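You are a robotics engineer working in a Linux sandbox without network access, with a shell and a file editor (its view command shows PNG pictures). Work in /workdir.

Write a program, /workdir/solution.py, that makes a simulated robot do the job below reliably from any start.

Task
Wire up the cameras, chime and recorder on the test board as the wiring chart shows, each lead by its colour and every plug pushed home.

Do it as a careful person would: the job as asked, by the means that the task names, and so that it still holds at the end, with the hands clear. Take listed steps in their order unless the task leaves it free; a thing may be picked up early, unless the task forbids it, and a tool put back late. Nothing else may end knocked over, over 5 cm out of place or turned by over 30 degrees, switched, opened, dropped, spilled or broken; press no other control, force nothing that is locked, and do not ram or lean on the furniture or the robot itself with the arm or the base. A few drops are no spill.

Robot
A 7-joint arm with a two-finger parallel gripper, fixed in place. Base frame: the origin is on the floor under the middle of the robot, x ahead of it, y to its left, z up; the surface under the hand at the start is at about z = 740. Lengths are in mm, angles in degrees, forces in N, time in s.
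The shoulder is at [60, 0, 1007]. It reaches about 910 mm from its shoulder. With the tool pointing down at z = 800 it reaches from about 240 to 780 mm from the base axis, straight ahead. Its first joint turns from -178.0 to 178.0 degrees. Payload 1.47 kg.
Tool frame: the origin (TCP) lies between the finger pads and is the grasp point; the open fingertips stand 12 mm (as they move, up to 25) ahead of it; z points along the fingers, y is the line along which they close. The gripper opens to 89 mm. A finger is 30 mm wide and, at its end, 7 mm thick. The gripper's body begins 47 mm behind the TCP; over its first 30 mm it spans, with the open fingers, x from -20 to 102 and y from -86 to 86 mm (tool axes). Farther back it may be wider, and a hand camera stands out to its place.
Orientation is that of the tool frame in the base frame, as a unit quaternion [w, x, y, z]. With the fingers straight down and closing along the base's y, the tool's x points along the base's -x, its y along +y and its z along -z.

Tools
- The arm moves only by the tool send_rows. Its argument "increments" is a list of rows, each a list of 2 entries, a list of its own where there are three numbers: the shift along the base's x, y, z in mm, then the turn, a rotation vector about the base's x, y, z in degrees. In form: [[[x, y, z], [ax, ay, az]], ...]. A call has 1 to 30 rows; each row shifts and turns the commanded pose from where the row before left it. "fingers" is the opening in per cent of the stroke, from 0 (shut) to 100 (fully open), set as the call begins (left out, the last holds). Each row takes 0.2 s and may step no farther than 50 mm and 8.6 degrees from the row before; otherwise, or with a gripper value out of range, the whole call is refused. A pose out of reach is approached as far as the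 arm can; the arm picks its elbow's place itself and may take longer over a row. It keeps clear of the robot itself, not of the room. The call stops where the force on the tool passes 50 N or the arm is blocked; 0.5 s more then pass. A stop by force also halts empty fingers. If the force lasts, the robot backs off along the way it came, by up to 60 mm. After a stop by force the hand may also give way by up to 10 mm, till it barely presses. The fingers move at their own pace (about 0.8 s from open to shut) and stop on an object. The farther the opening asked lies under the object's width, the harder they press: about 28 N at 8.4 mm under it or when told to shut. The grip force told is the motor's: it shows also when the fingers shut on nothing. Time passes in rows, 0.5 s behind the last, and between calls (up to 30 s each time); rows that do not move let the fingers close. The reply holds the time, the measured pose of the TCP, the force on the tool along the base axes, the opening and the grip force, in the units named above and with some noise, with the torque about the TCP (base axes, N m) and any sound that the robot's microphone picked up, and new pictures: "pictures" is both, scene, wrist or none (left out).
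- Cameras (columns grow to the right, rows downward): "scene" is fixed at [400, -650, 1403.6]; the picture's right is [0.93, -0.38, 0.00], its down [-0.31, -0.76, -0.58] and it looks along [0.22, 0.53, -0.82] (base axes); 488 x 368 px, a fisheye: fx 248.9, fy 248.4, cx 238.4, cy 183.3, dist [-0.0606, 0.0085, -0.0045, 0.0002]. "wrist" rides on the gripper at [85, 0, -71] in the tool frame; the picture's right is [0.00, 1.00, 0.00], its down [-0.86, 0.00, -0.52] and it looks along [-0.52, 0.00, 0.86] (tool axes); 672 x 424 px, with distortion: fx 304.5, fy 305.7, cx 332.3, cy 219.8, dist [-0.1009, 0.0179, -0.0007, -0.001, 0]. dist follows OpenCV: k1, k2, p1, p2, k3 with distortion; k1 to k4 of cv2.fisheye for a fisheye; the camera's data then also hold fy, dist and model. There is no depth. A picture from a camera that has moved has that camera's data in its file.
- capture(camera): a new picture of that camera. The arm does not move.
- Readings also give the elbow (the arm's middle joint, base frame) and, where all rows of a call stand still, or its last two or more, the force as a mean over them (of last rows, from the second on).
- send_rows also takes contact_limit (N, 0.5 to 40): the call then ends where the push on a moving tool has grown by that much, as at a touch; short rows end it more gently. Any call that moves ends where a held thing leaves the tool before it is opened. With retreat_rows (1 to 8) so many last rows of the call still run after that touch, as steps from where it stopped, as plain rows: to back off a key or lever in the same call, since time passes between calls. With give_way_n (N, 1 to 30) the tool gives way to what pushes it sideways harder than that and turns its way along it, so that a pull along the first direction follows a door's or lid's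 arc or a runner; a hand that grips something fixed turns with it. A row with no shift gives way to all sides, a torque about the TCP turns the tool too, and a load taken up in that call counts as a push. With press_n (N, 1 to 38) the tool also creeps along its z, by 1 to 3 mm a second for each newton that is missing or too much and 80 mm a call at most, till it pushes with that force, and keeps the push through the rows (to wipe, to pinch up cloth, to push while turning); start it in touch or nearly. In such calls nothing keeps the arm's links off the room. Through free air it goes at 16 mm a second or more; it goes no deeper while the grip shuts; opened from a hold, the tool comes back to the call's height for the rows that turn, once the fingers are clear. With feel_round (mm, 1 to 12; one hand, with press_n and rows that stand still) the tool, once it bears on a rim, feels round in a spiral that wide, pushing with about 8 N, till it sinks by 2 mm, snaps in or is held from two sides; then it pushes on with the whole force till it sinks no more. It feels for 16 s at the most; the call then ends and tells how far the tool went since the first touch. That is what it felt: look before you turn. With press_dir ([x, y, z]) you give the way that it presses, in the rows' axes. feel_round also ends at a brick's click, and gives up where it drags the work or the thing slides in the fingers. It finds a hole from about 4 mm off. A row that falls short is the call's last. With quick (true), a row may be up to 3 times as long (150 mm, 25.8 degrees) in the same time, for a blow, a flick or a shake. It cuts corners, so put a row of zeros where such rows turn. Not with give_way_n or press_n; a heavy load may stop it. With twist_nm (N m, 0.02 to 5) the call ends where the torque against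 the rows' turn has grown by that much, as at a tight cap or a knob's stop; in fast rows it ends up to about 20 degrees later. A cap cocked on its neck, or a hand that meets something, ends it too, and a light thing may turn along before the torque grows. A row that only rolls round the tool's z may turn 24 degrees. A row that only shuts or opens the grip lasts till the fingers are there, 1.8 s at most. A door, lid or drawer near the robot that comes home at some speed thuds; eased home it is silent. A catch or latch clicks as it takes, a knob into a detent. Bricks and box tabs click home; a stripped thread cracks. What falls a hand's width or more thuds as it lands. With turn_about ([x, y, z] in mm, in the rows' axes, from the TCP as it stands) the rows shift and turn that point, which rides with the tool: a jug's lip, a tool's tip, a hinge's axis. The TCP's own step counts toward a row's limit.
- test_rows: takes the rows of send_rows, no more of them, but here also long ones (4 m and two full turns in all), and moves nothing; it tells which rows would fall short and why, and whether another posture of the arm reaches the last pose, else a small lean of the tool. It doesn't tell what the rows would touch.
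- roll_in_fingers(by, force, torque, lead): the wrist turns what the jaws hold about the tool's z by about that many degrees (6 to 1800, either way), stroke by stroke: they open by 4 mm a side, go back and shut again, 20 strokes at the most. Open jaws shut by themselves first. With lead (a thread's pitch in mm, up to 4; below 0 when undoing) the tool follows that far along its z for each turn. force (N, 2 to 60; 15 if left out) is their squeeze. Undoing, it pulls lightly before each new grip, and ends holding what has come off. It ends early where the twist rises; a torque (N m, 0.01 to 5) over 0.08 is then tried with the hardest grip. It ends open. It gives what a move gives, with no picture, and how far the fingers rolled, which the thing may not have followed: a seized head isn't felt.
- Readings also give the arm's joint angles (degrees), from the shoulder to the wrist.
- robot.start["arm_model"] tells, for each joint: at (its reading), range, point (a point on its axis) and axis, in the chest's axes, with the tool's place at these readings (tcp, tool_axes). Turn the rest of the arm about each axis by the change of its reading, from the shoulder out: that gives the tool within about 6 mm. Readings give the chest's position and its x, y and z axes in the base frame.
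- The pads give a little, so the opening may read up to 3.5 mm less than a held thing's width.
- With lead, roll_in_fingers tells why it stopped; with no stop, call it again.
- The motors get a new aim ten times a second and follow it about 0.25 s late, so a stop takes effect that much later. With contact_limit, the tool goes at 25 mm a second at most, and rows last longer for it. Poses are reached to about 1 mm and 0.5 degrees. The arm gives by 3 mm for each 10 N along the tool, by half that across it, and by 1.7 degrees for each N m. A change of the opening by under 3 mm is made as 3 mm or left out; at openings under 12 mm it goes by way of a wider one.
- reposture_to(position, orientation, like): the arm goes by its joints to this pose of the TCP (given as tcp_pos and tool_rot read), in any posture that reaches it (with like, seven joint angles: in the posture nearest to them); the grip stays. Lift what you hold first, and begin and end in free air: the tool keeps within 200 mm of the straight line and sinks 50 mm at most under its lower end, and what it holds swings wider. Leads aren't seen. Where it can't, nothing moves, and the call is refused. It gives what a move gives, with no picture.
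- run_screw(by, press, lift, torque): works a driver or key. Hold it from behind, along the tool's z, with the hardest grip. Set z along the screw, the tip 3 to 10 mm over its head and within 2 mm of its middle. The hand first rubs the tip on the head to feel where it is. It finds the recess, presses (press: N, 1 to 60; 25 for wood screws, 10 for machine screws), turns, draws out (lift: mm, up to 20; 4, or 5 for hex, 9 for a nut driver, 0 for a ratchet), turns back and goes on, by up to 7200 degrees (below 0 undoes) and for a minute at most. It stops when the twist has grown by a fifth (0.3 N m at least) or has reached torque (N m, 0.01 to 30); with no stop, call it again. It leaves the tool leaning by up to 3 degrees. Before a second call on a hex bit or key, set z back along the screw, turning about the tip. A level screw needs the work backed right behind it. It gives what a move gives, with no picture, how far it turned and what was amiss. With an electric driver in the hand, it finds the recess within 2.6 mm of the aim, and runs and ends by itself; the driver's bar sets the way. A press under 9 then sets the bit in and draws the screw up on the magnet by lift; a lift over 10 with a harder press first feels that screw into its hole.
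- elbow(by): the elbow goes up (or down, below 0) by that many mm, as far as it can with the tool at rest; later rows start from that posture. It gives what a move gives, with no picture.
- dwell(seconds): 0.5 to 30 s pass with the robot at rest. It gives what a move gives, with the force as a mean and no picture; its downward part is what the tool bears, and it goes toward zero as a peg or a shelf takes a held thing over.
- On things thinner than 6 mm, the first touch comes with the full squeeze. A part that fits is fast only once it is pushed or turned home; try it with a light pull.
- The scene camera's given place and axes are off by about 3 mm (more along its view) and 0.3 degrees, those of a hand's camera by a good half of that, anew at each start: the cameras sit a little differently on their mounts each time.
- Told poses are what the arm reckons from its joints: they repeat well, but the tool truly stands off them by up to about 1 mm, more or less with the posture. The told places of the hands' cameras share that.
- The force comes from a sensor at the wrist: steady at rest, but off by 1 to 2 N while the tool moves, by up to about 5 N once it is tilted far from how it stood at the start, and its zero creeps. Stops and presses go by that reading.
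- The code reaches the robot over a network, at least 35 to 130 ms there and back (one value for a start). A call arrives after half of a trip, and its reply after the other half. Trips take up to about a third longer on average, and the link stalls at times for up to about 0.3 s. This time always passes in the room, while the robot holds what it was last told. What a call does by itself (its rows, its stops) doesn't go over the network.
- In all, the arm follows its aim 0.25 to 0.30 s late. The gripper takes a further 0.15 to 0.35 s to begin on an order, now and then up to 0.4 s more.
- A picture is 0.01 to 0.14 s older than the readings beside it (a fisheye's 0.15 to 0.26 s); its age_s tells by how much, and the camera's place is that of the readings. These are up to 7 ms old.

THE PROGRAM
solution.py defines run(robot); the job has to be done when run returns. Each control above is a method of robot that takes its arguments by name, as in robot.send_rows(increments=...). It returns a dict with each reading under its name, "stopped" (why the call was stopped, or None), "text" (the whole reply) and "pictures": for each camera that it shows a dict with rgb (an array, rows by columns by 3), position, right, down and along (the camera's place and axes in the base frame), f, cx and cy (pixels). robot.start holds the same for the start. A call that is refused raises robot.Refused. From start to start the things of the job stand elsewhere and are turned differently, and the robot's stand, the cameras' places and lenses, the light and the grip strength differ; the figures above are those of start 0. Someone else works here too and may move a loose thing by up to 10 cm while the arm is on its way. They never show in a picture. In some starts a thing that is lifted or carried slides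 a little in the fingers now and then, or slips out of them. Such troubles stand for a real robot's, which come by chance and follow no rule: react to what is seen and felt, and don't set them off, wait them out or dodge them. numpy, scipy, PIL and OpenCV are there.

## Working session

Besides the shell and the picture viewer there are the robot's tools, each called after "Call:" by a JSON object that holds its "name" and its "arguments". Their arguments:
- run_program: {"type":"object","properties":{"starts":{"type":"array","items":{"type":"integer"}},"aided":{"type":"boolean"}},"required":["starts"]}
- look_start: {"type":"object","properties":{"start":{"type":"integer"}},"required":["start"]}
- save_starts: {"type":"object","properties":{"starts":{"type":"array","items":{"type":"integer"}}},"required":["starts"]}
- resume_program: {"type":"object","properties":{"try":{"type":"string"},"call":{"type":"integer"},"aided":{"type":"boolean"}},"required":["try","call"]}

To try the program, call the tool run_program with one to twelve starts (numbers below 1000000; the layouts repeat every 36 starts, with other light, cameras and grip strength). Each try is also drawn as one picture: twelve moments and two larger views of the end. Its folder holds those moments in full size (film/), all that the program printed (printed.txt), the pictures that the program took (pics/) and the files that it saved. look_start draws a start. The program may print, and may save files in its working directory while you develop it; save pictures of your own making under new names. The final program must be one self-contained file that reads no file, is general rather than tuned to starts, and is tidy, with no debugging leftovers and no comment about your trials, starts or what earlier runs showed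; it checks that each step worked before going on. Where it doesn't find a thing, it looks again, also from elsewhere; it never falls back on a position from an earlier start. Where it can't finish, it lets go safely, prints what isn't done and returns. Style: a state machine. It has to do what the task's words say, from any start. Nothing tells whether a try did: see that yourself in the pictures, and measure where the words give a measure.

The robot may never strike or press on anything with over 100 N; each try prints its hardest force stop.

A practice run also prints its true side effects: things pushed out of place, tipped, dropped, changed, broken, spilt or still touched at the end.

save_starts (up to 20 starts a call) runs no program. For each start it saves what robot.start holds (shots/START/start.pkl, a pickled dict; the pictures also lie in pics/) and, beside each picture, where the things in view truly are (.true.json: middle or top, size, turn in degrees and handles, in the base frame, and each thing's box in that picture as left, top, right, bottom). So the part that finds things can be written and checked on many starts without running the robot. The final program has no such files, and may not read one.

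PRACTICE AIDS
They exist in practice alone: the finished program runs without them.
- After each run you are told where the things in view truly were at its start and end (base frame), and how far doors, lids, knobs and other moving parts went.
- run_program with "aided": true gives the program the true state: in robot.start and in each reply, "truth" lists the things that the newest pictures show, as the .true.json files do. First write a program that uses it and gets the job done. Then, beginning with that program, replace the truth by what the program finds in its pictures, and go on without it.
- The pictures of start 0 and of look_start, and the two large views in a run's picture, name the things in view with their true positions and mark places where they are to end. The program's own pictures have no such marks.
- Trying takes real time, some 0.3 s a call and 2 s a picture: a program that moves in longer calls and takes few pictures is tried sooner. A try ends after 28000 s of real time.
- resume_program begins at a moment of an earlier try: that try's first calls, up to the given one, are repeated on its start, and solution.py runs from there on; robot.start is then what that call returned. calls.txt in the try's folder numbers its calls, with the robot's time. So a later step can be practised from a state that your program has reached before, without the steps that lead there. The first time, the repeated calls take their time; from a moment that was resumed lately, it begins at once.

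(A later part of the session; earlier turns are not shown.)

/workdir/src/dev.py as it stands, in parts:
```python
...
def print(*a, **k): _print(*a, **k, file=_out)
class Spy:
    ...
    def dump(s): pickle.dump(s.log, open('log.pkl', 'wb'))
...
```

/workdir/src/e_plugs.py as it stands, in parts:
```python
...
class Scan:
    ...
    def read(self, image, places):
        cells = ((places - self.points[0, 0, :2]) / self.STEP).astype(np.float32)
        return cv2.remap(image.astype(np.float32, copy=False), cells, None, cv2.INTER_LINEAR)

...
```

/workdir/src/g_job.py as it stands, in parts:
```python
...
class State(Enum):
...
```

```bash
cd /workdir && cat src/d_chart.py src/e_plugs.py src/f_arm.py
```

```text
# ---------------------------------------------------------------- the chart

CHART_LEAN = 16.0
CHART_MIDDLE = np.array([0.0, 152.0, 237.0])     # of its diagram, with the board against its stand
INKS = {"black": (0.15, 0.15, 0.17), "white": (0.8, 0.8, 0.8), "red": (0.78, 0.2, 0.2),
        "blue": (0.2, 0.38, 0.8), "yellow": (0.88, 0.78, 0.3)}      # as shares of the paper's colour


def read_chart(view, board):
    """The colour of the lead for each socket, or None.

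    The diagram has a row of black terminals, in the order of the sockets; a line in the lead's
    colour leaves each of them downward.
    """
    down = -np.array([0.0, np.sin(np.radians(CHART_LEAN)), np.cos(np.radians(CHART_LEAN))])
    colours, _ = view.sample(board.to_base(grid(CHART_MIDDLE, RIGHT, down, 250, 70, 1.0)))
    shares = (colours + 1) / (cv2.blur(cv2.dilate(cv2.blur(colours, (5, 5)), disc(25)), (25, 25)) + 1)
    light = shares.max(-1)
    beside, above = cv2.blur(light, (3, 9)), cv2.blur(light, (9, 3))
    around = np.min([np.roll(beside, 10, 1), np.roll(beside, -10, 1), np.roll(above, 9, 0)], axis=0)
    terminal = cv2.dilate(around - cv2.blur(light, (9, 9)), np.ones((5, 1)))[:-25]
    rows = [(row, find_peaks(line, height=0.3, distance=12)[0]) for row, line in enumerate(terminal)]
    row, columns = max(rows, key=lambda found: terminal[found].sum())
    if len(columns) != len(SOCKETS):
        return None
    lines = [shares[row + 17:row + 22, column - 1:column + 2].mean((0, 1)) for column in columns]
    wiring = [min(INKS, key=lambda colour: np.linalg.norm(line - INKS[colour])) for line in lines]
    return wiring if all(wiring.count(colour) == 2 for colour in INKS) else None


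# ---------------------------------------------------------------- the leads

Plug = namedtuple("Plug", "kind middle heading score")      # middle: of its body, as (u, v)


def outline(kind, step):
    """Points about a plug's body as (along, across), how far each is of the lead's colour, and
    how much each counts: the body's top may glare, and the bare nose mirrors whatever is near."""
    plan = grid(np.zeros(2), *np.eye(2), 33, kind.width / 2 + 5, step)
    along, across = plan[..., 0], np.abs(plan[..., 1])
    half = kind.body / 2
    body = np.maximum(np.abs(along) - half, across - kind.width / 2)
    tail = np.maximum(along, across - np.where(along > -half - kind.boot, 3.0, 2.0))
    nose = (along > half + 1) & (along < half + kind.nose + 1) & (across < kind.nose_width / 2 + 1)
    return plan, ramp(np.minimum(body, tail), 0.7, -0.7), ~nose * np.where(body < -1.5, 0.3, 1.0)


def agreement(model, weight, correlate):
    """The weighted correlation of a model with a likeness; a faint likeness scores low."""
    weight = weight / weight.sum()
    model = model - (model * weight).sum()
    spread = np.maximum(correlate(weight, 2) - correlate(weight, 1) ** 2, 0) + 0.1 ** 2
    return correlate(model * weight, 1) / np.sqrt(spread * (model ** 2 * weight).sum())


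class Scan:
    """A picture laid flat on a level plane before the sockets, as likeness to each lead's colour."""

    STEP = 0.5

    def __init__(self, view, board, z):
        self.points = grid(np.array([0.0, -119.0, z]), RIGHT, INWARD, 416, 120, self.STEP)
        colours, self.seen = view.sample(board.to_base(self.points))
        if self.seen.any():
            colours[~self.seen] = np.median(colours[self.seen], axis=0)
        wood = cv2.medianBlur(colours[::4, ::4].astype(np.uint8), 25)
        wood = cv2.resize(wood, self.seen.shape[::-1]).astype(np.float32)
        red, green, blue = np.moveaxis(np.log((colours + 10) / (wood + 10)), -1, 0)
        grey = np.minimum(ramp(blue - red, 0.05, 0.3), ramp(blue - red, 0.9, 0.65))
        dark_line = cv2.morphologyEx(np.minimum(np.maximum(red, blue), 0), cv2.MORPH_BLACKHAT, disc(17))
        self.likeness = {
            "red": ramp(red - green, 0.1, 0.6),
            "yellow": ramp(green - blue, 0.03, 0.27),
            "blue": ramp(blue - red, 0.45, 0.9),
            "white": np.minimum(grey, ramp(red, -0.2, 0.0)),
            "black": np.maximum(np.minimum(grey, ramp(green, -0.1, -0.5)), ramp(dark_line, 0.25, 0.55)),
        }
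        for likeness in self.likeness.values():
            likeness[~self.seen] = 0

    def read(self, image, places):
        cells = ((places - self.points[0, 0, :2]) / self.STEP).astype(np.float32)
        return cv2.remap(image.astype(np.float32, copy=False), cells, None, cv2.INTER_LINEAR)

    def fit(self, colour, kind, middle, heading):
        """The plug of this colour and kind that best fits near a guess."""
        plan, model, weight = outline(kind, self.STEP)

        def score(pose):
            found = self.read(self.likeness[colour], pose[:2] + plan @ about_z(pose[2])[:2, :2].T)
            return agreement(model, weight, lambda kernel, power: (kernel * found ** power).sum())

        guess = np.append(middle, heading)
        best = minimize(lambda pose: -score(pose), guess, method="Nelder-Mead", options={
            "initial_simplex": guess + np.vstack([np.zeros(3), np.diag([2, 2, 5])]), "xatol": 0.1, "fatol": 1e-3})
        return Plug(kind, best.x[:2], nearest_turn(best.x[2], 90), -best.fun)

    def plugs(self, colour, kinds):
        """The plugs of a lead that are in view, the clearest first."""
        step, headings = 1.5, np.arange(0, 360, 10)
        places = self.points[::3, ::3, :2]
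        likeness = cv2.blur(self.likeness[colour], (3, 3))[::3, ::3]
        plan, model, weight = outline(SMALL, self.STEP)
        square = grid(np.zeros(2), *np.eye(2), 36, 36, step)
        scores = []
        for heading in headings:
            cells = ((square @ about_z(heading)[:2, :2] - plan[0, 0]) / self.STEP).astype(np.float32)
            turned = (cv2.remap(part, cells, None, cv2.INTER_LINEAR) for part in (model, weight))
            scores.append(agreement(*turned, lambda kernel, power: cv2.filter2D(
                likeness ** power, -1, kernel, borderType=cv2.BORDER_CONSTANT)))
        best, found = np.max(scores, axis=0), []
        for _ in range(4):
            _, top, _, (i, j) = cv2.minMaxLoc(best)
            if top < 0.45:
                break
            heading = headings[np.argmax([score[j, i] for score in scores])]
            best[np.linalg.norm(places - places[j, i], axis=-1) < 14] = 0
            plug = max((self.fit(colour, kind, places[j, i], heading + turn) for kind in kinds for turn in (0, 180)),
                       key=lambda fitted: fitted.score)
            if plug.score > 0.6 and all(np.linalg.norm(plug.middle - other.middle) > 10 for other in found):
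                found.append(plug)
        return sorted(found, key=lambda fitted: -fitted.score)

    def shows(self, plug):
        """Whether all of a plug is in view."""
        plan = outline(plug.kind, 3.0)[0]
        return self.read(self.seen, plug.middle + plan @ about_z(plug.heading)[:2, :2].T).mean() > 0.9

    def clear_spot(self, colour, near):
        """A place near a spot where no other lead lies and the hand is clear of the devices."""
        others = [likeness for name, likeness in self.likeness.items() if name != colour]
        clutter = np.where(self.seen, np.max(others, axis=0) > 0.8, 0.03).astype(np.float32)
        u, v = self.points[..., 0], self.points[..., 1]
        cost = cv2.blur(clutter, (140, 120)) + 1e-4 * np.hypot(u - near[0], v - near[1])
        cost[(np.abs(u) > 340) | (np.abs(v + 150) > 35)] = np.inf
        return self.points[np.unravel_index(cost.argmin(), cost.shape)][:2]


# ---------------------------------------------------------------- the arm

class Blocked(Exception):
    """A move through what should be free air was stopped."""


class Arm:
    """Moves the edge of the fingertips in the board's frame and keeps the last reply.

    Rows add to the commanded pose, and the arm settles a little off that pose each time, so
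    moves start from a running estimate of the commanded pose and not from a single reading.
    """

    def __init__(self, robot):
        self.robot, self.reply = robot, robot.start
        self.board = Board([0.0, 0.0, BOARD_Z], 0.0)
        self.heard = ""
        self.aim, self.aim_turn = self.measured()
        self.readings = 1

    def measured(self):
        w, x, y, z = self.reply["tool_rot"]
        return np.array(self.reply["tcp_pos"], float), Rotation.from_quat([x, y, z, w])

    def in_board(self, tcp, turn):
        """The fingertips' place and the angles; the joints tell the heading's whole turn."""
        axes = self.board.axes.T @ turn.as_matrix()
        heading, roll, pitch = Rotation.from_matrix(axes @ attitude(0, 0)).as_euler("ZXY", degrees=True)
        joints = self.reply["joint angles"]
        wound = joints[0] + joints[2] - joints[4] - joints[6] - self.board.yaw
        return (self.board.from_base(tcp) + FINGERTIP * axes[:, 2],
                np.array([nearest_turn(heading, wound), -pitch, roll]))

    @property
    def tip(self):
        return self.in_board(*self.measured())[0]

    @property
    def angles(self):
        return self.in_board(*self.measured())[1]

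    @property
    def width(self):
        return self.reply["gripper_width"]

    def increments(self, rows):
        return [[(self.board.axes @ part).tolist() for part in row] for row in rows]

    def send(self, rows, look=False, **options):
        """Run rows of (shift, turn); tells whether they ran to their end."""
        for key in ("press_dir", "turn_about"):
            if key in options:
                options[key] = (self.board.axes @ options[key]).tolist()
        if look:
            options["pictures"] = "wrist"
        increments = self.increments(rows)
        self.reply = self.robot.send_rows(increments=increments, **options)
        self.heard += self.reply["text"].partition("heard")[2].split("\n")[0]
        for shift, turn in increments:
            self.aim = self.aim + shift
            self.aim_turn = Rotation.from_rotvec(turn, degrees=True) * self.aim_turn
        tcp, turn = self.measured()
        astray = self.reply["stopped"] or "press_n" in options or np.linalg.norm(tcp - self.aim) > 4.0
        self.readings = 1 if astray else min(self.readings + 1, 8)
        self.aim = self.aim + (tcp - self.aim) / self.readings
        self.aim_turn = Rotation.from_rotvec((turn * self.aim_turn.inv()).as_rotvec() / self.readings) * self.aim_turn
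        return not self.reply["stopped"]

    def path(self, stops, step):
        """Rows that lead through the stops, each a place of the fingertips and its angles."""
        tip, angles = self.in_board(self.aim, self.aim_turn)
        rows, axes = [], attitude(*angles)
        tcp = tip - FINGERTIP * axes[:, 2]
        for goal, goal_angles in stops:
            shift = np.asarray(goal, float) - tip
            turn = np.append(goal_angles, 0.0)[:3] - angles
            count = 1 + int(max(np.linalg.norm(shift) / step, np.linalg.norm(turn) / 7.5))
            for _ in range(count):
                tip, angles = tip + shift / count, angles + turn / count
                new_axes = attitude(*angles)
                new_tcp = tip - FINGERTIP * new_axes[:, 2]
                rows.append((new_tcp - tcp, Rotation.from_matrix(new_axes @ axes.T).as_rotvec(degrees=True)))
                tcp, axes = new_tcp, new_axes
        return rows

    def move(self, *stops, step=40.0, look=False, **options):
        """Go through the stops in free air; with look, take a picture at the last."""
        rows = self.path(stops, step) + [STILL] * look
        for first in range(0, len(rows), 30):
            if not self.send(rows[first:first + 30], look=look and first + 30 >= len(rows), **options):
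                raise Blocked(self.reply["stopped"])
        return self.view() if look else None

    def slide(self, shift, step, **options):
        """A straight move without a turn; tells whether it ran to its end."""
        count = int(np.ceil(np.linalg.norm(shift) / step))
        return self.send([(np.asarray(shift, float) / count, np.zeros(3))] * count, **options)

    def press(self, force, point, rows=3, **options):
        """Press toward the devices with a point of the hand, given from the fingertips."""
        from_tcp = FINGERTIP * attitude(*self.angles)[:, 2] + point
        self.send([STILL] * rows, press_n=force, press_dir=INWARD, turn_about=from_tcp, **options)

    def fingers(self, opening):
        self.send([STILL] * 2, fingers=opening)

    def reaches(self, *stops):
        rows = self.increments(self.path(stops, 1e3)[:30])
        return "would fall short" not in self.robot.test_rows(increments=rows)["text"]

    def view(self):
        """The picture of the last reply, or a new one."""
        pictures = self.reply.get("pictures") or {}
        if "wrist" not in pictures:
            pictures = self.robot.capture(camera="wrist")["pictures"]
        view = View(pictures["wrist"])
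        view.correct(self.board.mount)
        return view


def under_camera(spot, heading, tilt, height):
    """The stop that has the fingertips at this height and the camera right over the spot."""
    tip = np.append(np.asarray(spot)[:2] - (attitude(heading, tilt) @ CAMERA)[:2], height)
    return tip, (heading, tilt)
```

```bash
cd /workdir && cat src/g_job.py src/h_run.py src/dev.py
```

```text
# ---------------------------------------------------------------- the job

class State(Enum):
    FIND_BOARD = auto()
    BRACE = auto()
    SURVEY = auto()
    READ_CHART = auto()
    SEARCH = auto()
    HOVER = auto()
    GRASP = auto()
    INSERT = auto()
    CHECK = auto()
    RESEAT = auto()
    LAY_DOWN = auto()
    RESIGHT = auto()
    RECOVER = auto()
    INSPECT = auto()
    FINISH = auto()
    DONE = auto()


MOST_VISITS = {State.FIND_BOARD: 6, State.HOVER: 80, State.INSPECT: 5, State.RECOVER: 15}
MOST_GRASPS = 6                          # for one socket
RESCUE_TILT = 22.0                       # keeps the camera off the devices when a plug lies close before them
HOME_GAP = 1.8                           # a plug that stands out farther than this is not home

Hold = namedtuple("Hold", "tilt behind above")      # the fingertips, from the front and underside of a plug's body


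def hold_at(tilt):
    """The pads end just short of the body's front, and their rear corners touch the board."""
    return Hold(tilt, 2.5 + PAD * np.cos(np.radians(tilt)), PAD * np.sin(np.radians(tilt)))


class Job:
    """Each state is the method of its name, which returns the next state."""

    def __init__(self, robot):
        self.robot, self.arm = robot, Arm(robot)
        self.board = self.arm.board
        self.surveyed = False
        self.wiring = None                   # the lead's colour for each socket
        self.wired = set()                   # sockets whose plug is home
        self.loose = {colour: [] for colour in INKS}     # plugs last seen lying on the board
        self.grasps, self.reseats, self.sweeps = Counter(), Counter(), Counter()
        self.colour = self.plug = self.scan = None       # the lead in work, its plug, the look at that
        self.socket = self.hold = self.gap = None
        self.gripping = False

    def run(self):
        state, visits = State.FIND_BOARD, Counter()
        while state is not State.DONE:
            visits[state] += 1
            if visits[state] > MOST_VISITS.get(state, np.inf):
                state = State.FINISH
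            try:
                state = getattr(self, state.name.lower())()
            except (Blocked, self.robot.Refused) as trouble:
                print(f"Stopped in {state.name}: {trouble}")
                state = State.DONE if state is State.FINISH else State.RECOVER
        if self.empty():
            print("Not done: no plug is home in", ", ".join(SOCKETS[index].name for index in self.empty()))
        else:
            print("All ten plugs are home.")

    def empty(self):
        return [index for index in range(len(SOCKETS)) if index not in self.wired]

    def wanted(self, colour):
        """The sockets that still wait for a plug of this lead."""
        return [index for index in self.empty() if self.wiring[index] == colour and self.grasps[index] < MOST_GRASPS]

    def holding(self):
        return self.gripping and abs(self.arm.width - SOCKETS[self.socket].kind.width) < 1.6

    def let_go(self):
        self.gripping = False
        self.arm.fingers(OPEN)

    # ------------------------------------------------------------ the board and the chart

    def look_over(self):
        """Look at the board from above its middle and take its pose from that."""
        found = find_board(self.arm.move(under_camera([0, -70], 90, 31, 350), look=True))
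        if found:
            self.board.place(*found)
        return bool(found)

    def find_board(self):
        """Look down from high up, at the likeliest bearing and then to both sides of it."""
        arm, board = self.arm, self.board
        self.surveyed = False
        bearing = azimuth(board.origin if board.felt else guess_board(arm.view())[1])
        for turn in (0, 35, -35, 70, -70, 15, -15):
            place = board.from_base(470 * way(bearing + turn) + (BOARD_Z + 380) * UP)
            found = find_board(arm.move((place, (bearing + turn - board.yaw, 36)), look=True, fingers=0))
            if found:
                board.place(*found)
                if self.look_over():
                    return State.BRACE
        return State.FINISH

    def brace(self):
        """The board lies loose and would slide under a plug's push: ease it back till it bears
        on the chart's stand, at its middle and toward both ends.  Feel its height on the way."""
        arm, board, angles = self.arm, self.board, (90, TILT)
        bare = not board.felt                # no lead hangs before the devices yet
        for push, near in enumerate((-30, 230, -200)):
            u = min((SOCKETS[index].u for index in self.empty()), key=lambda place: abs(place - near))
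            arm.move(([u, -45, 70], angles), fingers=OPEN if bare else 0)
            if bare:
                arm.move(([u, -45, 14], angles), step=20)
                if not arm.slide(-22 * UP, 2, contact_limit=3):
                    board.felt.append(board.to_base(arm.tip - hold_at(TILT).above * UP))
            arm.move(([u, -35, 18], angles), step=15)
            arm.slide(120 * INWARD, 4.01, contact_limit=22)
            arm.press(30, PAD * INWARD, rows=8)
            face = arm.tip[1] + PAD
            arm.move((arm.tip - 30 * INWARD, angles), (arm.tip + [0, -45, 55], angles))
            if push == 0:
                board.origin = board.to_base(face * INWARD)
        return State.SURVEY if self.look_over() else State.FIND_BOARD

    def survey(self):
        """Sight the sockets' holes from both sides, which also tells how the camera sits."""
        board = self.board
        for u, heading in ((-205, 0), (35, 0), (245, 0), (235, 180), (20, 180), (-225, 180)):
            view = self.arm.move(([u, -120, 70], (heading, TILT)), look=True, fingers=OPEN)
            board.sight(view, self.empty(), 12)
        sighted = {index for _, index, _ in board.sightings}
        self.surveyed = len(sighted) > len(self.empty()) / 2 and np.median(board.adjust()) < 1.0
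        self.loose = {colour: [] for colour in INKS}
        return State.READ_CHART if self.surveyed else State.FIND_BOARD

    def read_chart(self):
        for stop in (([30, -130, 260], (180, 28, -38)), ([60, -150, 250], (180, 28, -38)),
                     ([10, -170, 280], (180, 31, -40))):
            if self.wiring is None:
                self.wiring = read_chart(self.arm.move(stop, look=True, fingers=0), self.board)
        return State.SEARCH if self.wiring else State.FINISH

    def resight(self):
        """After a mishap, make sure that the socket is still where it was."""
        board, u = self.board, SOCKETS[self.socket].u
        misses = []
        for shift, heading in ((60, 180), (-60, 0)):
            view = self.arm.move(([u + shift, -120, 70], (heading, TILT)), look=True, fingers=OPEN)
            misses += board.sight(view, self.empty(), 12)
        if not misses or np.median(misses) > 2.0:
            return State.FIND_BOARD
        board.adjust()
        return State.SEARCH

    # ------------------------------------------------------------ finding a plug

    def note_plugs(self, view, colours):
        """Bring the list of loose plugs up to date with a picture."""
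        scan, camera = Scan(view, self.board, 5.0), self.board.from_base(view.place)
        seats = [self.board.socket(index) - 13 * INWARD for index in self.wired]
        taken = [(camera + (seat - camera) * (camera[2] - 5.0) / (camera[2] - seat[2]))[:2] for seat in seats]
        for colour in colours:
            kinds = {socket.kind for socket, its in zip(SOCKETS, self.wiring) if its == colour}
            found = [plug for plug in scan.plugs(colour, kinds)
                     if scan.shows(plug) and all(np.linalg.norm(plug.middle - place) > 18 for place in taken)]
            self.loose[colour] = found + [plug for plug in self.loose[colour] if not scan.shows(plug)]
        return scan

    def sweep(self, colours):
        """Look along the whole board for the plugs of these leads."""
        stops = [(-330, 180), (-200, 180), (-70, 180), (100, 0), (230, 0), (345, 0)]
        shift = 35 * self.sweeps[self.colour]
        for u, heading in stops if self.arm.tip[0] < 0 else stops[::-1]:
            spot = [u - np.sign(u) * shift, -125]
            self.note_plugs(self.arm.move(under_camera(spot, heading, TILT, 170 - shift), look=True), colours)

    def choose(self, colours):
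        """The plug to take next: of the lead in work, else of the one nearest to the devices."""
        plugs = [(colour, plug) for colour in colours for plug in self.loose[colour]]
        return max(plugs, key=lambda pair: (pair[0] == self.colour, pair[1].score > 0.78, pair[1].middle[1]))

    def search(self):
        colours = [colour for colour in INKS if self.wanted(colour) and (self.loose[colour] or self.sweeps[colour] < 3)]
        if not colours:
            return State.INSPECT
        unseen = [colour for colour in colours if not self.loose[colour]]
        if unseen:
            self.sweep(colours)
            self.sweeps.update(unseen)
            return State.SEARCH
        self.colour, self.plug = self.choose(colours)
        return State.HOVER

    def socket_for(self, plug):
        return max((index for index in self.wanted(self.colour) if SOCKETS[index].kind is plug.kind), default=None)

    def hover(self):
        """Look at the plug from right above it; the holes in the picture show if the board stayed."""
        guess, board = self.plug, self.board
        tip, angles = under_camera(guess.middle, np.clip(guess.heading, 0, 180), TILT, 60)
        tip[1] = min(tip[1], -40)
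        view = self.arm.move((tip, angles), look=True, fingers=OPEN)
        misses = board.sight(view, self.empty(), 12)
        if misses and min(misses) > 2.5:
            return State.FIND_BOARD
        self.loose[self.colour] = [plug for plug in self.loose[self.colour] if plug is not guess]
        self.scan = self.note_plugs(view, [self.colour])
        for plug in list(self.loose[self.colour]):
            if np.linalg.norm(plug.middle - guess.middle) < 14:
                self.loose[self.colour] = [other for other in self.loose[self.colour] if other is not plug]
                socket = self.socket_for(plug)
                if socket is not None and plug.score > (0.8 if plug.middle[1] > -35 else 0.72):
                    self.plug, self.socket = plug, socket
                    return State.GRASP
        return State.SEARCH

    # ------------------------------------------------------------ plugging in

    def seat(self, hold):
        """Where the fingertips are when the plug that they hold is home."""
        u, v, _ = self.board.socket(self.socket)
        height = self.board.floor(u) + SOCKET_Z - SOCKETS[self.socket].kind.height / 2
        return np.array([u, v - hold.behind, height + hold.above])

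    def best_hold(self):
        """The most upright hold, which has the most of the pads on the plug, that reaches the socket."""
        for tilt in range(SOCKETS[self.socket].tilt, 23):
            if self.arm.reaches((self.seat(hold_at(tilt)) + 10 * INWARD, (90, tilt))):
                break
        return hold_at(tilt)

    def grasp(self):
        """Set the fingers down on the board beside the plug, so that its height in them is known."""
        arm, board, plug = self.arm, self.board, self.plug
        self.grasps[self.socket] += 1
        self.sweeps[self.colour] = 0
        ahead = way(plug.heading)
        cramped = plug.middle[1] + 105 * ahead[1] + 45 * abs(ahead[0]) > 0
        self.hold = hold = hold_at(RESCUE_TILT) if cramped else self.best_hold()
        angles = (plug.heading, hold.tilt)
        tip = np.append(plug.middle, board.floor(plug.middle[0]) + hold.above) + (plug.kind.body / 2 - hold.behind) * ahead
        arm.move((np.append(tip[:2], 55), angles), (tip + 8 * UP, angles), step=25)
        arm.slide(-16 * UP, 2, contact_limit=3)
        bare = abs(arm.tip[2] - tip[2]) < 2.2            # and not on a cable, or off the board's edge
        if bare:
            board.felt.append(board.to_base(arm.tip - hold.above * UP))
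        arm.fingers(0)
        self.gripping = True
        if not self.holding():
            self.let_go()
            arm.move((arm.tip + 55 * UP, angles), step=25)
            return State.SEARCH
        arm.move((arm.tip + 45 * UP, angles), step=15)
        return State.INSERT if bare and not cramped else State.LAY_DOWN

    def push(self, attempt):
        """Feel for the hole and press the plug into it; tells whether it snapped home."""
        self.arm.heard = ""
        tip = (self.hold.behind + SOCKETS[self.socket].kind.nose) * INWARD
        self.arm.press(22 + 3 * attempt, tip, feel_round=3)
        return "snap" in self.arm.heard

    def insert(self):
        arm, seat, angles = self.arm, self.seat(self.hold), (90, self.hold.tilt)
        before = seat - (SOCKETS[self.socket].kind.nose + 3) * INWARD
        arm.move(([seat[0], -100, seat[2] + 10], angles), step=25)
        arm.move((before - 9 * INWARD, angles), (before, angles), step=5, contact_limit=8)
        for attempt in range(3):
            if self.push(attempt):
                self.let_go()
                return State.CHECK
            arm.move((np.array([arm.tip[0], before[1] - 9, arm.tip[2]]), angles), step=10)
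            if not self.holding():
                return State.RECOVER
            arm.move((before - 9 * INWARD, angles), (before, angles), step=5, contact_limit=8)
        arm.move((before - 30 * INWARD, angles), step=15)
        return State.LAY_DOWN

    def standing_out(self, view, index):
        """How far the plug in a socket stands out from home, or None if none is seen in it."""
        kind = SOCKETS[index].kind
        home = self.board.socket(index)[:2] - [0, kind.body / 2]
        plug = Scan(view, self.board, SOCKET_Z).fit(self.wiring[index], kind, home, 90)
        aside, gap = home - plug.middle
        return gap if plug.score > 0.62 and abs(aside) < 4 and abs(plug.heading - 90) < 8 and gap < kind.nose else None

    def check(self):
        """With the hand off the plug, see from above that it sits against the device."""
        arm, u = self.arm, SOCKETS[self.socket].u
        if arm.tip[2] < 55:
            arm.move((arm.tip + [0, -5, 40], arm.angles))
        for shift in (0, -15, 15):
            self.gap = self.standing_out(arm.move(under_camera([u + shift, -22], 90, TILT, 75), look=True), self.socket)
            if self.gap is not None:
                break
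        if self.gap is not None and self.gap < HOME_GAP:
            self.wired.add(self.socket)
            return State.SEARCH
        self.wired.discard(self.socket)
        return State.RESEAT if self.gap is not None and self.reseats[self.socket] < 2 else State.RESIGHT

    def reseat(self):
        """Take hold of a plug that stands out of its socket and push it in."""
        arm = self.arm
        self.reseats[self.socket] += 1
        self.hold = self.best_hold()
        tip, angles = self.seat(self.hold) - self.gap * INWARD, (90, self.hold.tilt)
        arm.move((tip + 35 * UP, angles), fingers=OPEN)
        arm.move((tip, angles), step=5, contact_limit=4)
        arm.fingers(0)
        self.gripping = True
        if self.holding():
            self.push(self.reseats[self.socket])
        self.let_go()
        return State.CHECK

    def lay_down(self):
        """Put the held plug on a clear patch of the board, to take it anew."""
        arm = self.arm
        spot = self.scan.clear_spot(self.colour, self.plug.middle)
        angles = (self.plug.heading, self.hold.tilt)
        arm.move((np.append(spot, 45), angles), (np.append(spot, 22), angles), step=20)
        arm.slide(-28 * UP, 2, contact_limit=3)
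        self.let_go()
        arm.move((arm.tip + 55 * UP, angles), step=25)
        self.loose[self.colour].append(self.plug._replace(middle=spot))
        return State.RESIGHT

    def recover(self):
        """Draw back from whatever stopped the hand."""
        arm = self.arm
        if not self.holding():
            self.let_go()
        if arm.tip[1] > -50 and arm.tip[2] < 130:
            arm.slide(-25 * INWARD, 8)
        if arm.tip[2] < 60:
            arm.slide((61 - arm.tip[2]) * UP, 10)
        if self.holding():
            return State.LAY_DOWN
        return State.RESIGHT if self.surveyed and self.socket is not None else State.FIND_BOARD

    # ------------------------------------------------------------ the end

    def inspect(self):
        """Look along the sockets once more: later work may have tugged at a lead."""
        stands = np.array([278, 120, -50, -255])
        for stand in stands:
            view = self.arm.move(under_camera([stand, -22], 90, TILT, 75), look=True)
            for index in sorted(self.wired):
                if stands[np.abs(stands - SOCKETS[index].u).argmin()] == stand:
                    gap = self.standing_out(view, index)
                    if gap is None or gap > HOME_GAP:
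                        self.socket = index
                        return State.CHECK
        return State.FINISH

    def finish(self):
        """Leave nothing in the fingers and take the hand well clear."""
        if self.holding():
            self.lay_down()
        self.let_go()
        tip = self.arm.tip
        if tip[2] < 250:
            self.arm.move((np.append(tip[:2], max(tip[2], 90)), self.arm.angles), ([0, -140, 260], (90, TILT)))
        return State.DONE


def run(robot):
    Job(robot).run()


# ======== DEV ========
import pickle, sys
np.set_printoptions(precision=2, suppress=True, linewidth=200)
_out = open('dev.txt', 'w', buffering=1); _print = print
def print(*a, **k): _print(*a, **k, file=_out)
class Spy:
    def __init__(s, robot):
        s.rb, s.start, s.Refused, s.log, s.n, s.job = robot, robot.start, robot.Refused, [], 0, None
        s.note('start', robot.start, {})
    def note(s, name, r, kw):
        f = sys._getframe(2); tag = []
        while f and f.f_code.co_name != 'run':
            if f.f_code.co_name not in ('send', 'move', 'slide', 'call', 'fingers', 'view'): tag.append(f'{f.f_code.co_name}:{f.f_lineno}')
            f = f.f_back
        e = {k: v for k, v in r.items() if k not in ('pictures', 'arm_model')}
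        e.update(n=s.n, call=name, tag=tag, kw={k: v for k, v in kw.items() if k != 'increments'}, pic=list((r.get('pictures') or {})))
        if s.job is not None and getattr(s.job, 'arm', None):
            b = s.job.arm.board; e['board'] = (b.origin.copy(), b.yaw, b.mount.copy(), b.offsets.copy())
            e['lead'] = getattr(s.job, 'devname', None)
            if 'tcp_pos' in r:
                w, x, y, z = r['tool_rot']; R = b.axes.T @ Rotation.from_quat([x, y, z, w]).as_matrix()
                h, ro, p = Rotation.from_matrix(R @ np.diag([1., -1, -1])).as_euler('ZXY', degrees=True)
                extra = [l.replace('the force on the tool changed by as much as was asked','LIM').replace('stopped in ','')[:110] for l in r['text'].split('\n') if l and not l.startswith(('time', 'tcp_pos', 'tool_rot', 'wrist_', 'gripper_w', 'grip_f', 'joint', 'elbow', 'chest', 'mean', 'pictur'))]
                print(f"#{s.n} t{r['time']:.0f} {tag[0] if tag else ''} F{np.round(b.from_base(r['tcp_pos']) + 25 * R[:, 2], 1).tolist()} A{np.round([h % 360, -p, ro], 1).tolist()} w{r['gripper_width']} f{np.round(b.axes.T @ r['wrist_force']).astype(int).tolist()} j{np.round(r['joint angles'][3:]).astype(int).tolist()}{' PIC' if e['pic'] else ''}", *extra)
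        s.log.append(e); s.n += 1
        if e['pic']: s.dump()
    def dump(s): pickle.dump(s.log, open('log.pkl', 'wb'))
    def __getattr__(s, name):
        def call(**kw):
            r = getattr(s.rb, name)(**kw); s.note(name, r, kw); return r
        return call
def run(robot):
    spy = Spy(robot); job = Job(spy); spy.job = job
    try: job.run()
    finally: spy.dump()
```

```bash
cd /workdir && python - <<'E'
s=open('src/dev.py').read()
s=s.replace("e['lead'] = getattr(s.job, 'devname', None)","e['lead'] = (s.job.colour, s.job.socket)")
s=s[:s.index("def run(robot):")]
s+='''import os, time, traceback
START = int(os.getcwd().split('start')[-1].split('/')[0].split('_')[0]) if 'start' in os.getcwd() else 0
class DevJob(Job):
    pass
try: exec(open('/workdir/src/variants.py').read())
except FileNotFoundError: pass
def _wrap(name):
    inner = getattr(DevJob, name)
    def f(self):
        t = time.process_time(); nxt = inner(self)
        print(f"== {name} -> {nxt.name} {self.colour} s{self.socket} gap={None if self.gap is None else round(self.gap,1)} plug={self.plug and (self.plug.kind.name, self.plug.middle.round(1).tolist(), round(self.plug.heading,1), round(self.plug.score,2))} tilt={self.hold and self.hold.tilt} cpu{time.process_time()-t:.1f}")
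        self.trace.append(name)
        return nxt
    setattr(DevJob, name, f)
for _s in State:
    if _s is not State.DONE: _wrap(_s.name.lower())
def run(robot):
    spy = Spy(robot); job = DevJob(spy); spy.job = job; job.trace = []
    try: job.run()
    except Exception: print(traceback.format_exc()); _print(traceback.format_exc()[-300:])
    finally:
        spy.dump(); c = Counter(job.trace)
        _print('wired', len(job.wired), {k: c[k] for k in ('find_board', 'hover', 'grasp', 'lay_down', 'reseat', 'resight', 'recover')})
'''
open('src/dev.py','w').write(s)
E
rm -f src/x1.py; mv src/g_aided.py tmp/
cat > mkdev.sh <<'E'
cd /workdir; sh build.sh src/a_head.py src/b_view.py src/c_board.py src/d_chart.py src/e_plugs.py src/f_arm.py src/g_job.py src/dev.py
E
cat > mkfin.sh <<'E'
cd /workdir; sh build.sh src/a_head.py src/b_view.py src/c_board.py src/d_chart.py src/e_plugs.py src/f_arm.py src/g_job.py src/h_run.py
E
sh mkdev.sh; python -m pyflakes solution.py 2>&1 | head; ls runs | tail -15; cat pl.sh sm.sh; cat dv.py
```

```text
python3.13: No module named pyflakes
010_start2
011_start2
012_start10
012_start13
012_start16
012_start6
013_start1
013_start10
013_start16
013_start20
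013_start3
013_start32
013_start38
013_start4
013_start7
# usage: pl.sh rundir from_pattern nlines
grep -m1 -A$3 -E "$2" runs/$1/dev.txt | cut -c1-200 | sed -E 's/stopped in row ([0-9]+): the force on the tool chan.*/LIM\1/; s/ +/ /g'
for d in /workdir/runs/$1_*; do echo "######## $(basename $d) $(grep VARIANT $d/dev.txt | cut -c1-10)"; grep -E "^(=====|res|touch|LOST|tilt|face)" $d/dev.txt | sed -E 's/touch above floor (.{4}).*/T\1/; s/face (.{4}).*/face\1/; s/ +/ /g; s/res //; s/recorder|charger|camera//' | tr '\n' '|' | sed 's/=====/\n/g'; echo; grep BA $d/dev.txt | sed -n '$p'; done
import pickle,json,glob,os,time,sys
def load(*parts):
    return ''.join(open(f'/workdir/src/{p}.py').read() for p in parts)
exec(load(*[p for p in ('a_head','b_view','c_board','d_chart','e_plugs') if os.path.exists(f'/workdir/src/{p}.py')]))
np.set_printoptions(precision=2,suppress=True,linewidth=200)
def pic(f):
    d=json.load(open(f[:-4]+'.json'));d['rgb']=cv2.imread(f)[...,::-1];return d
def entries(run):
    """(log entry, View) for each picture of a run"""
    log=pickle.load(open(f'/workdir/runs/{run}/log.pkl','rb'));fs=sorted(glob.glob(f'/workdir/runs/{run}/pics/*wrist.png'),key=lambda f:int(os.path.basename(f).split('_')[0]))
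    es=[e for e in log if 'wrist' in e['pic']]
    if len(es)!=len(fs): print('mismatch',len(es),len(fs))
    for e,f in zip(es,fs): e['file']=f
    return es,log
def board_of(e):
    o,y,m,off=e['board'];b=Board(o,y);b.mount=m.copy();b.offsets=off.copy();return b
def view_of(e,b=None):
    v=View(pic(e['file']))
    if b is not None: v.correct(b.mount)
    return v
def tool_of(e,b):
    w,x,y,z=e['tool_rot'];R=b.axes.T@Rotation.from_quat([x,y,z,w]).as_matrix()
    return b.from_base(e['tcp_pos'])+25*R[:,2],R
```

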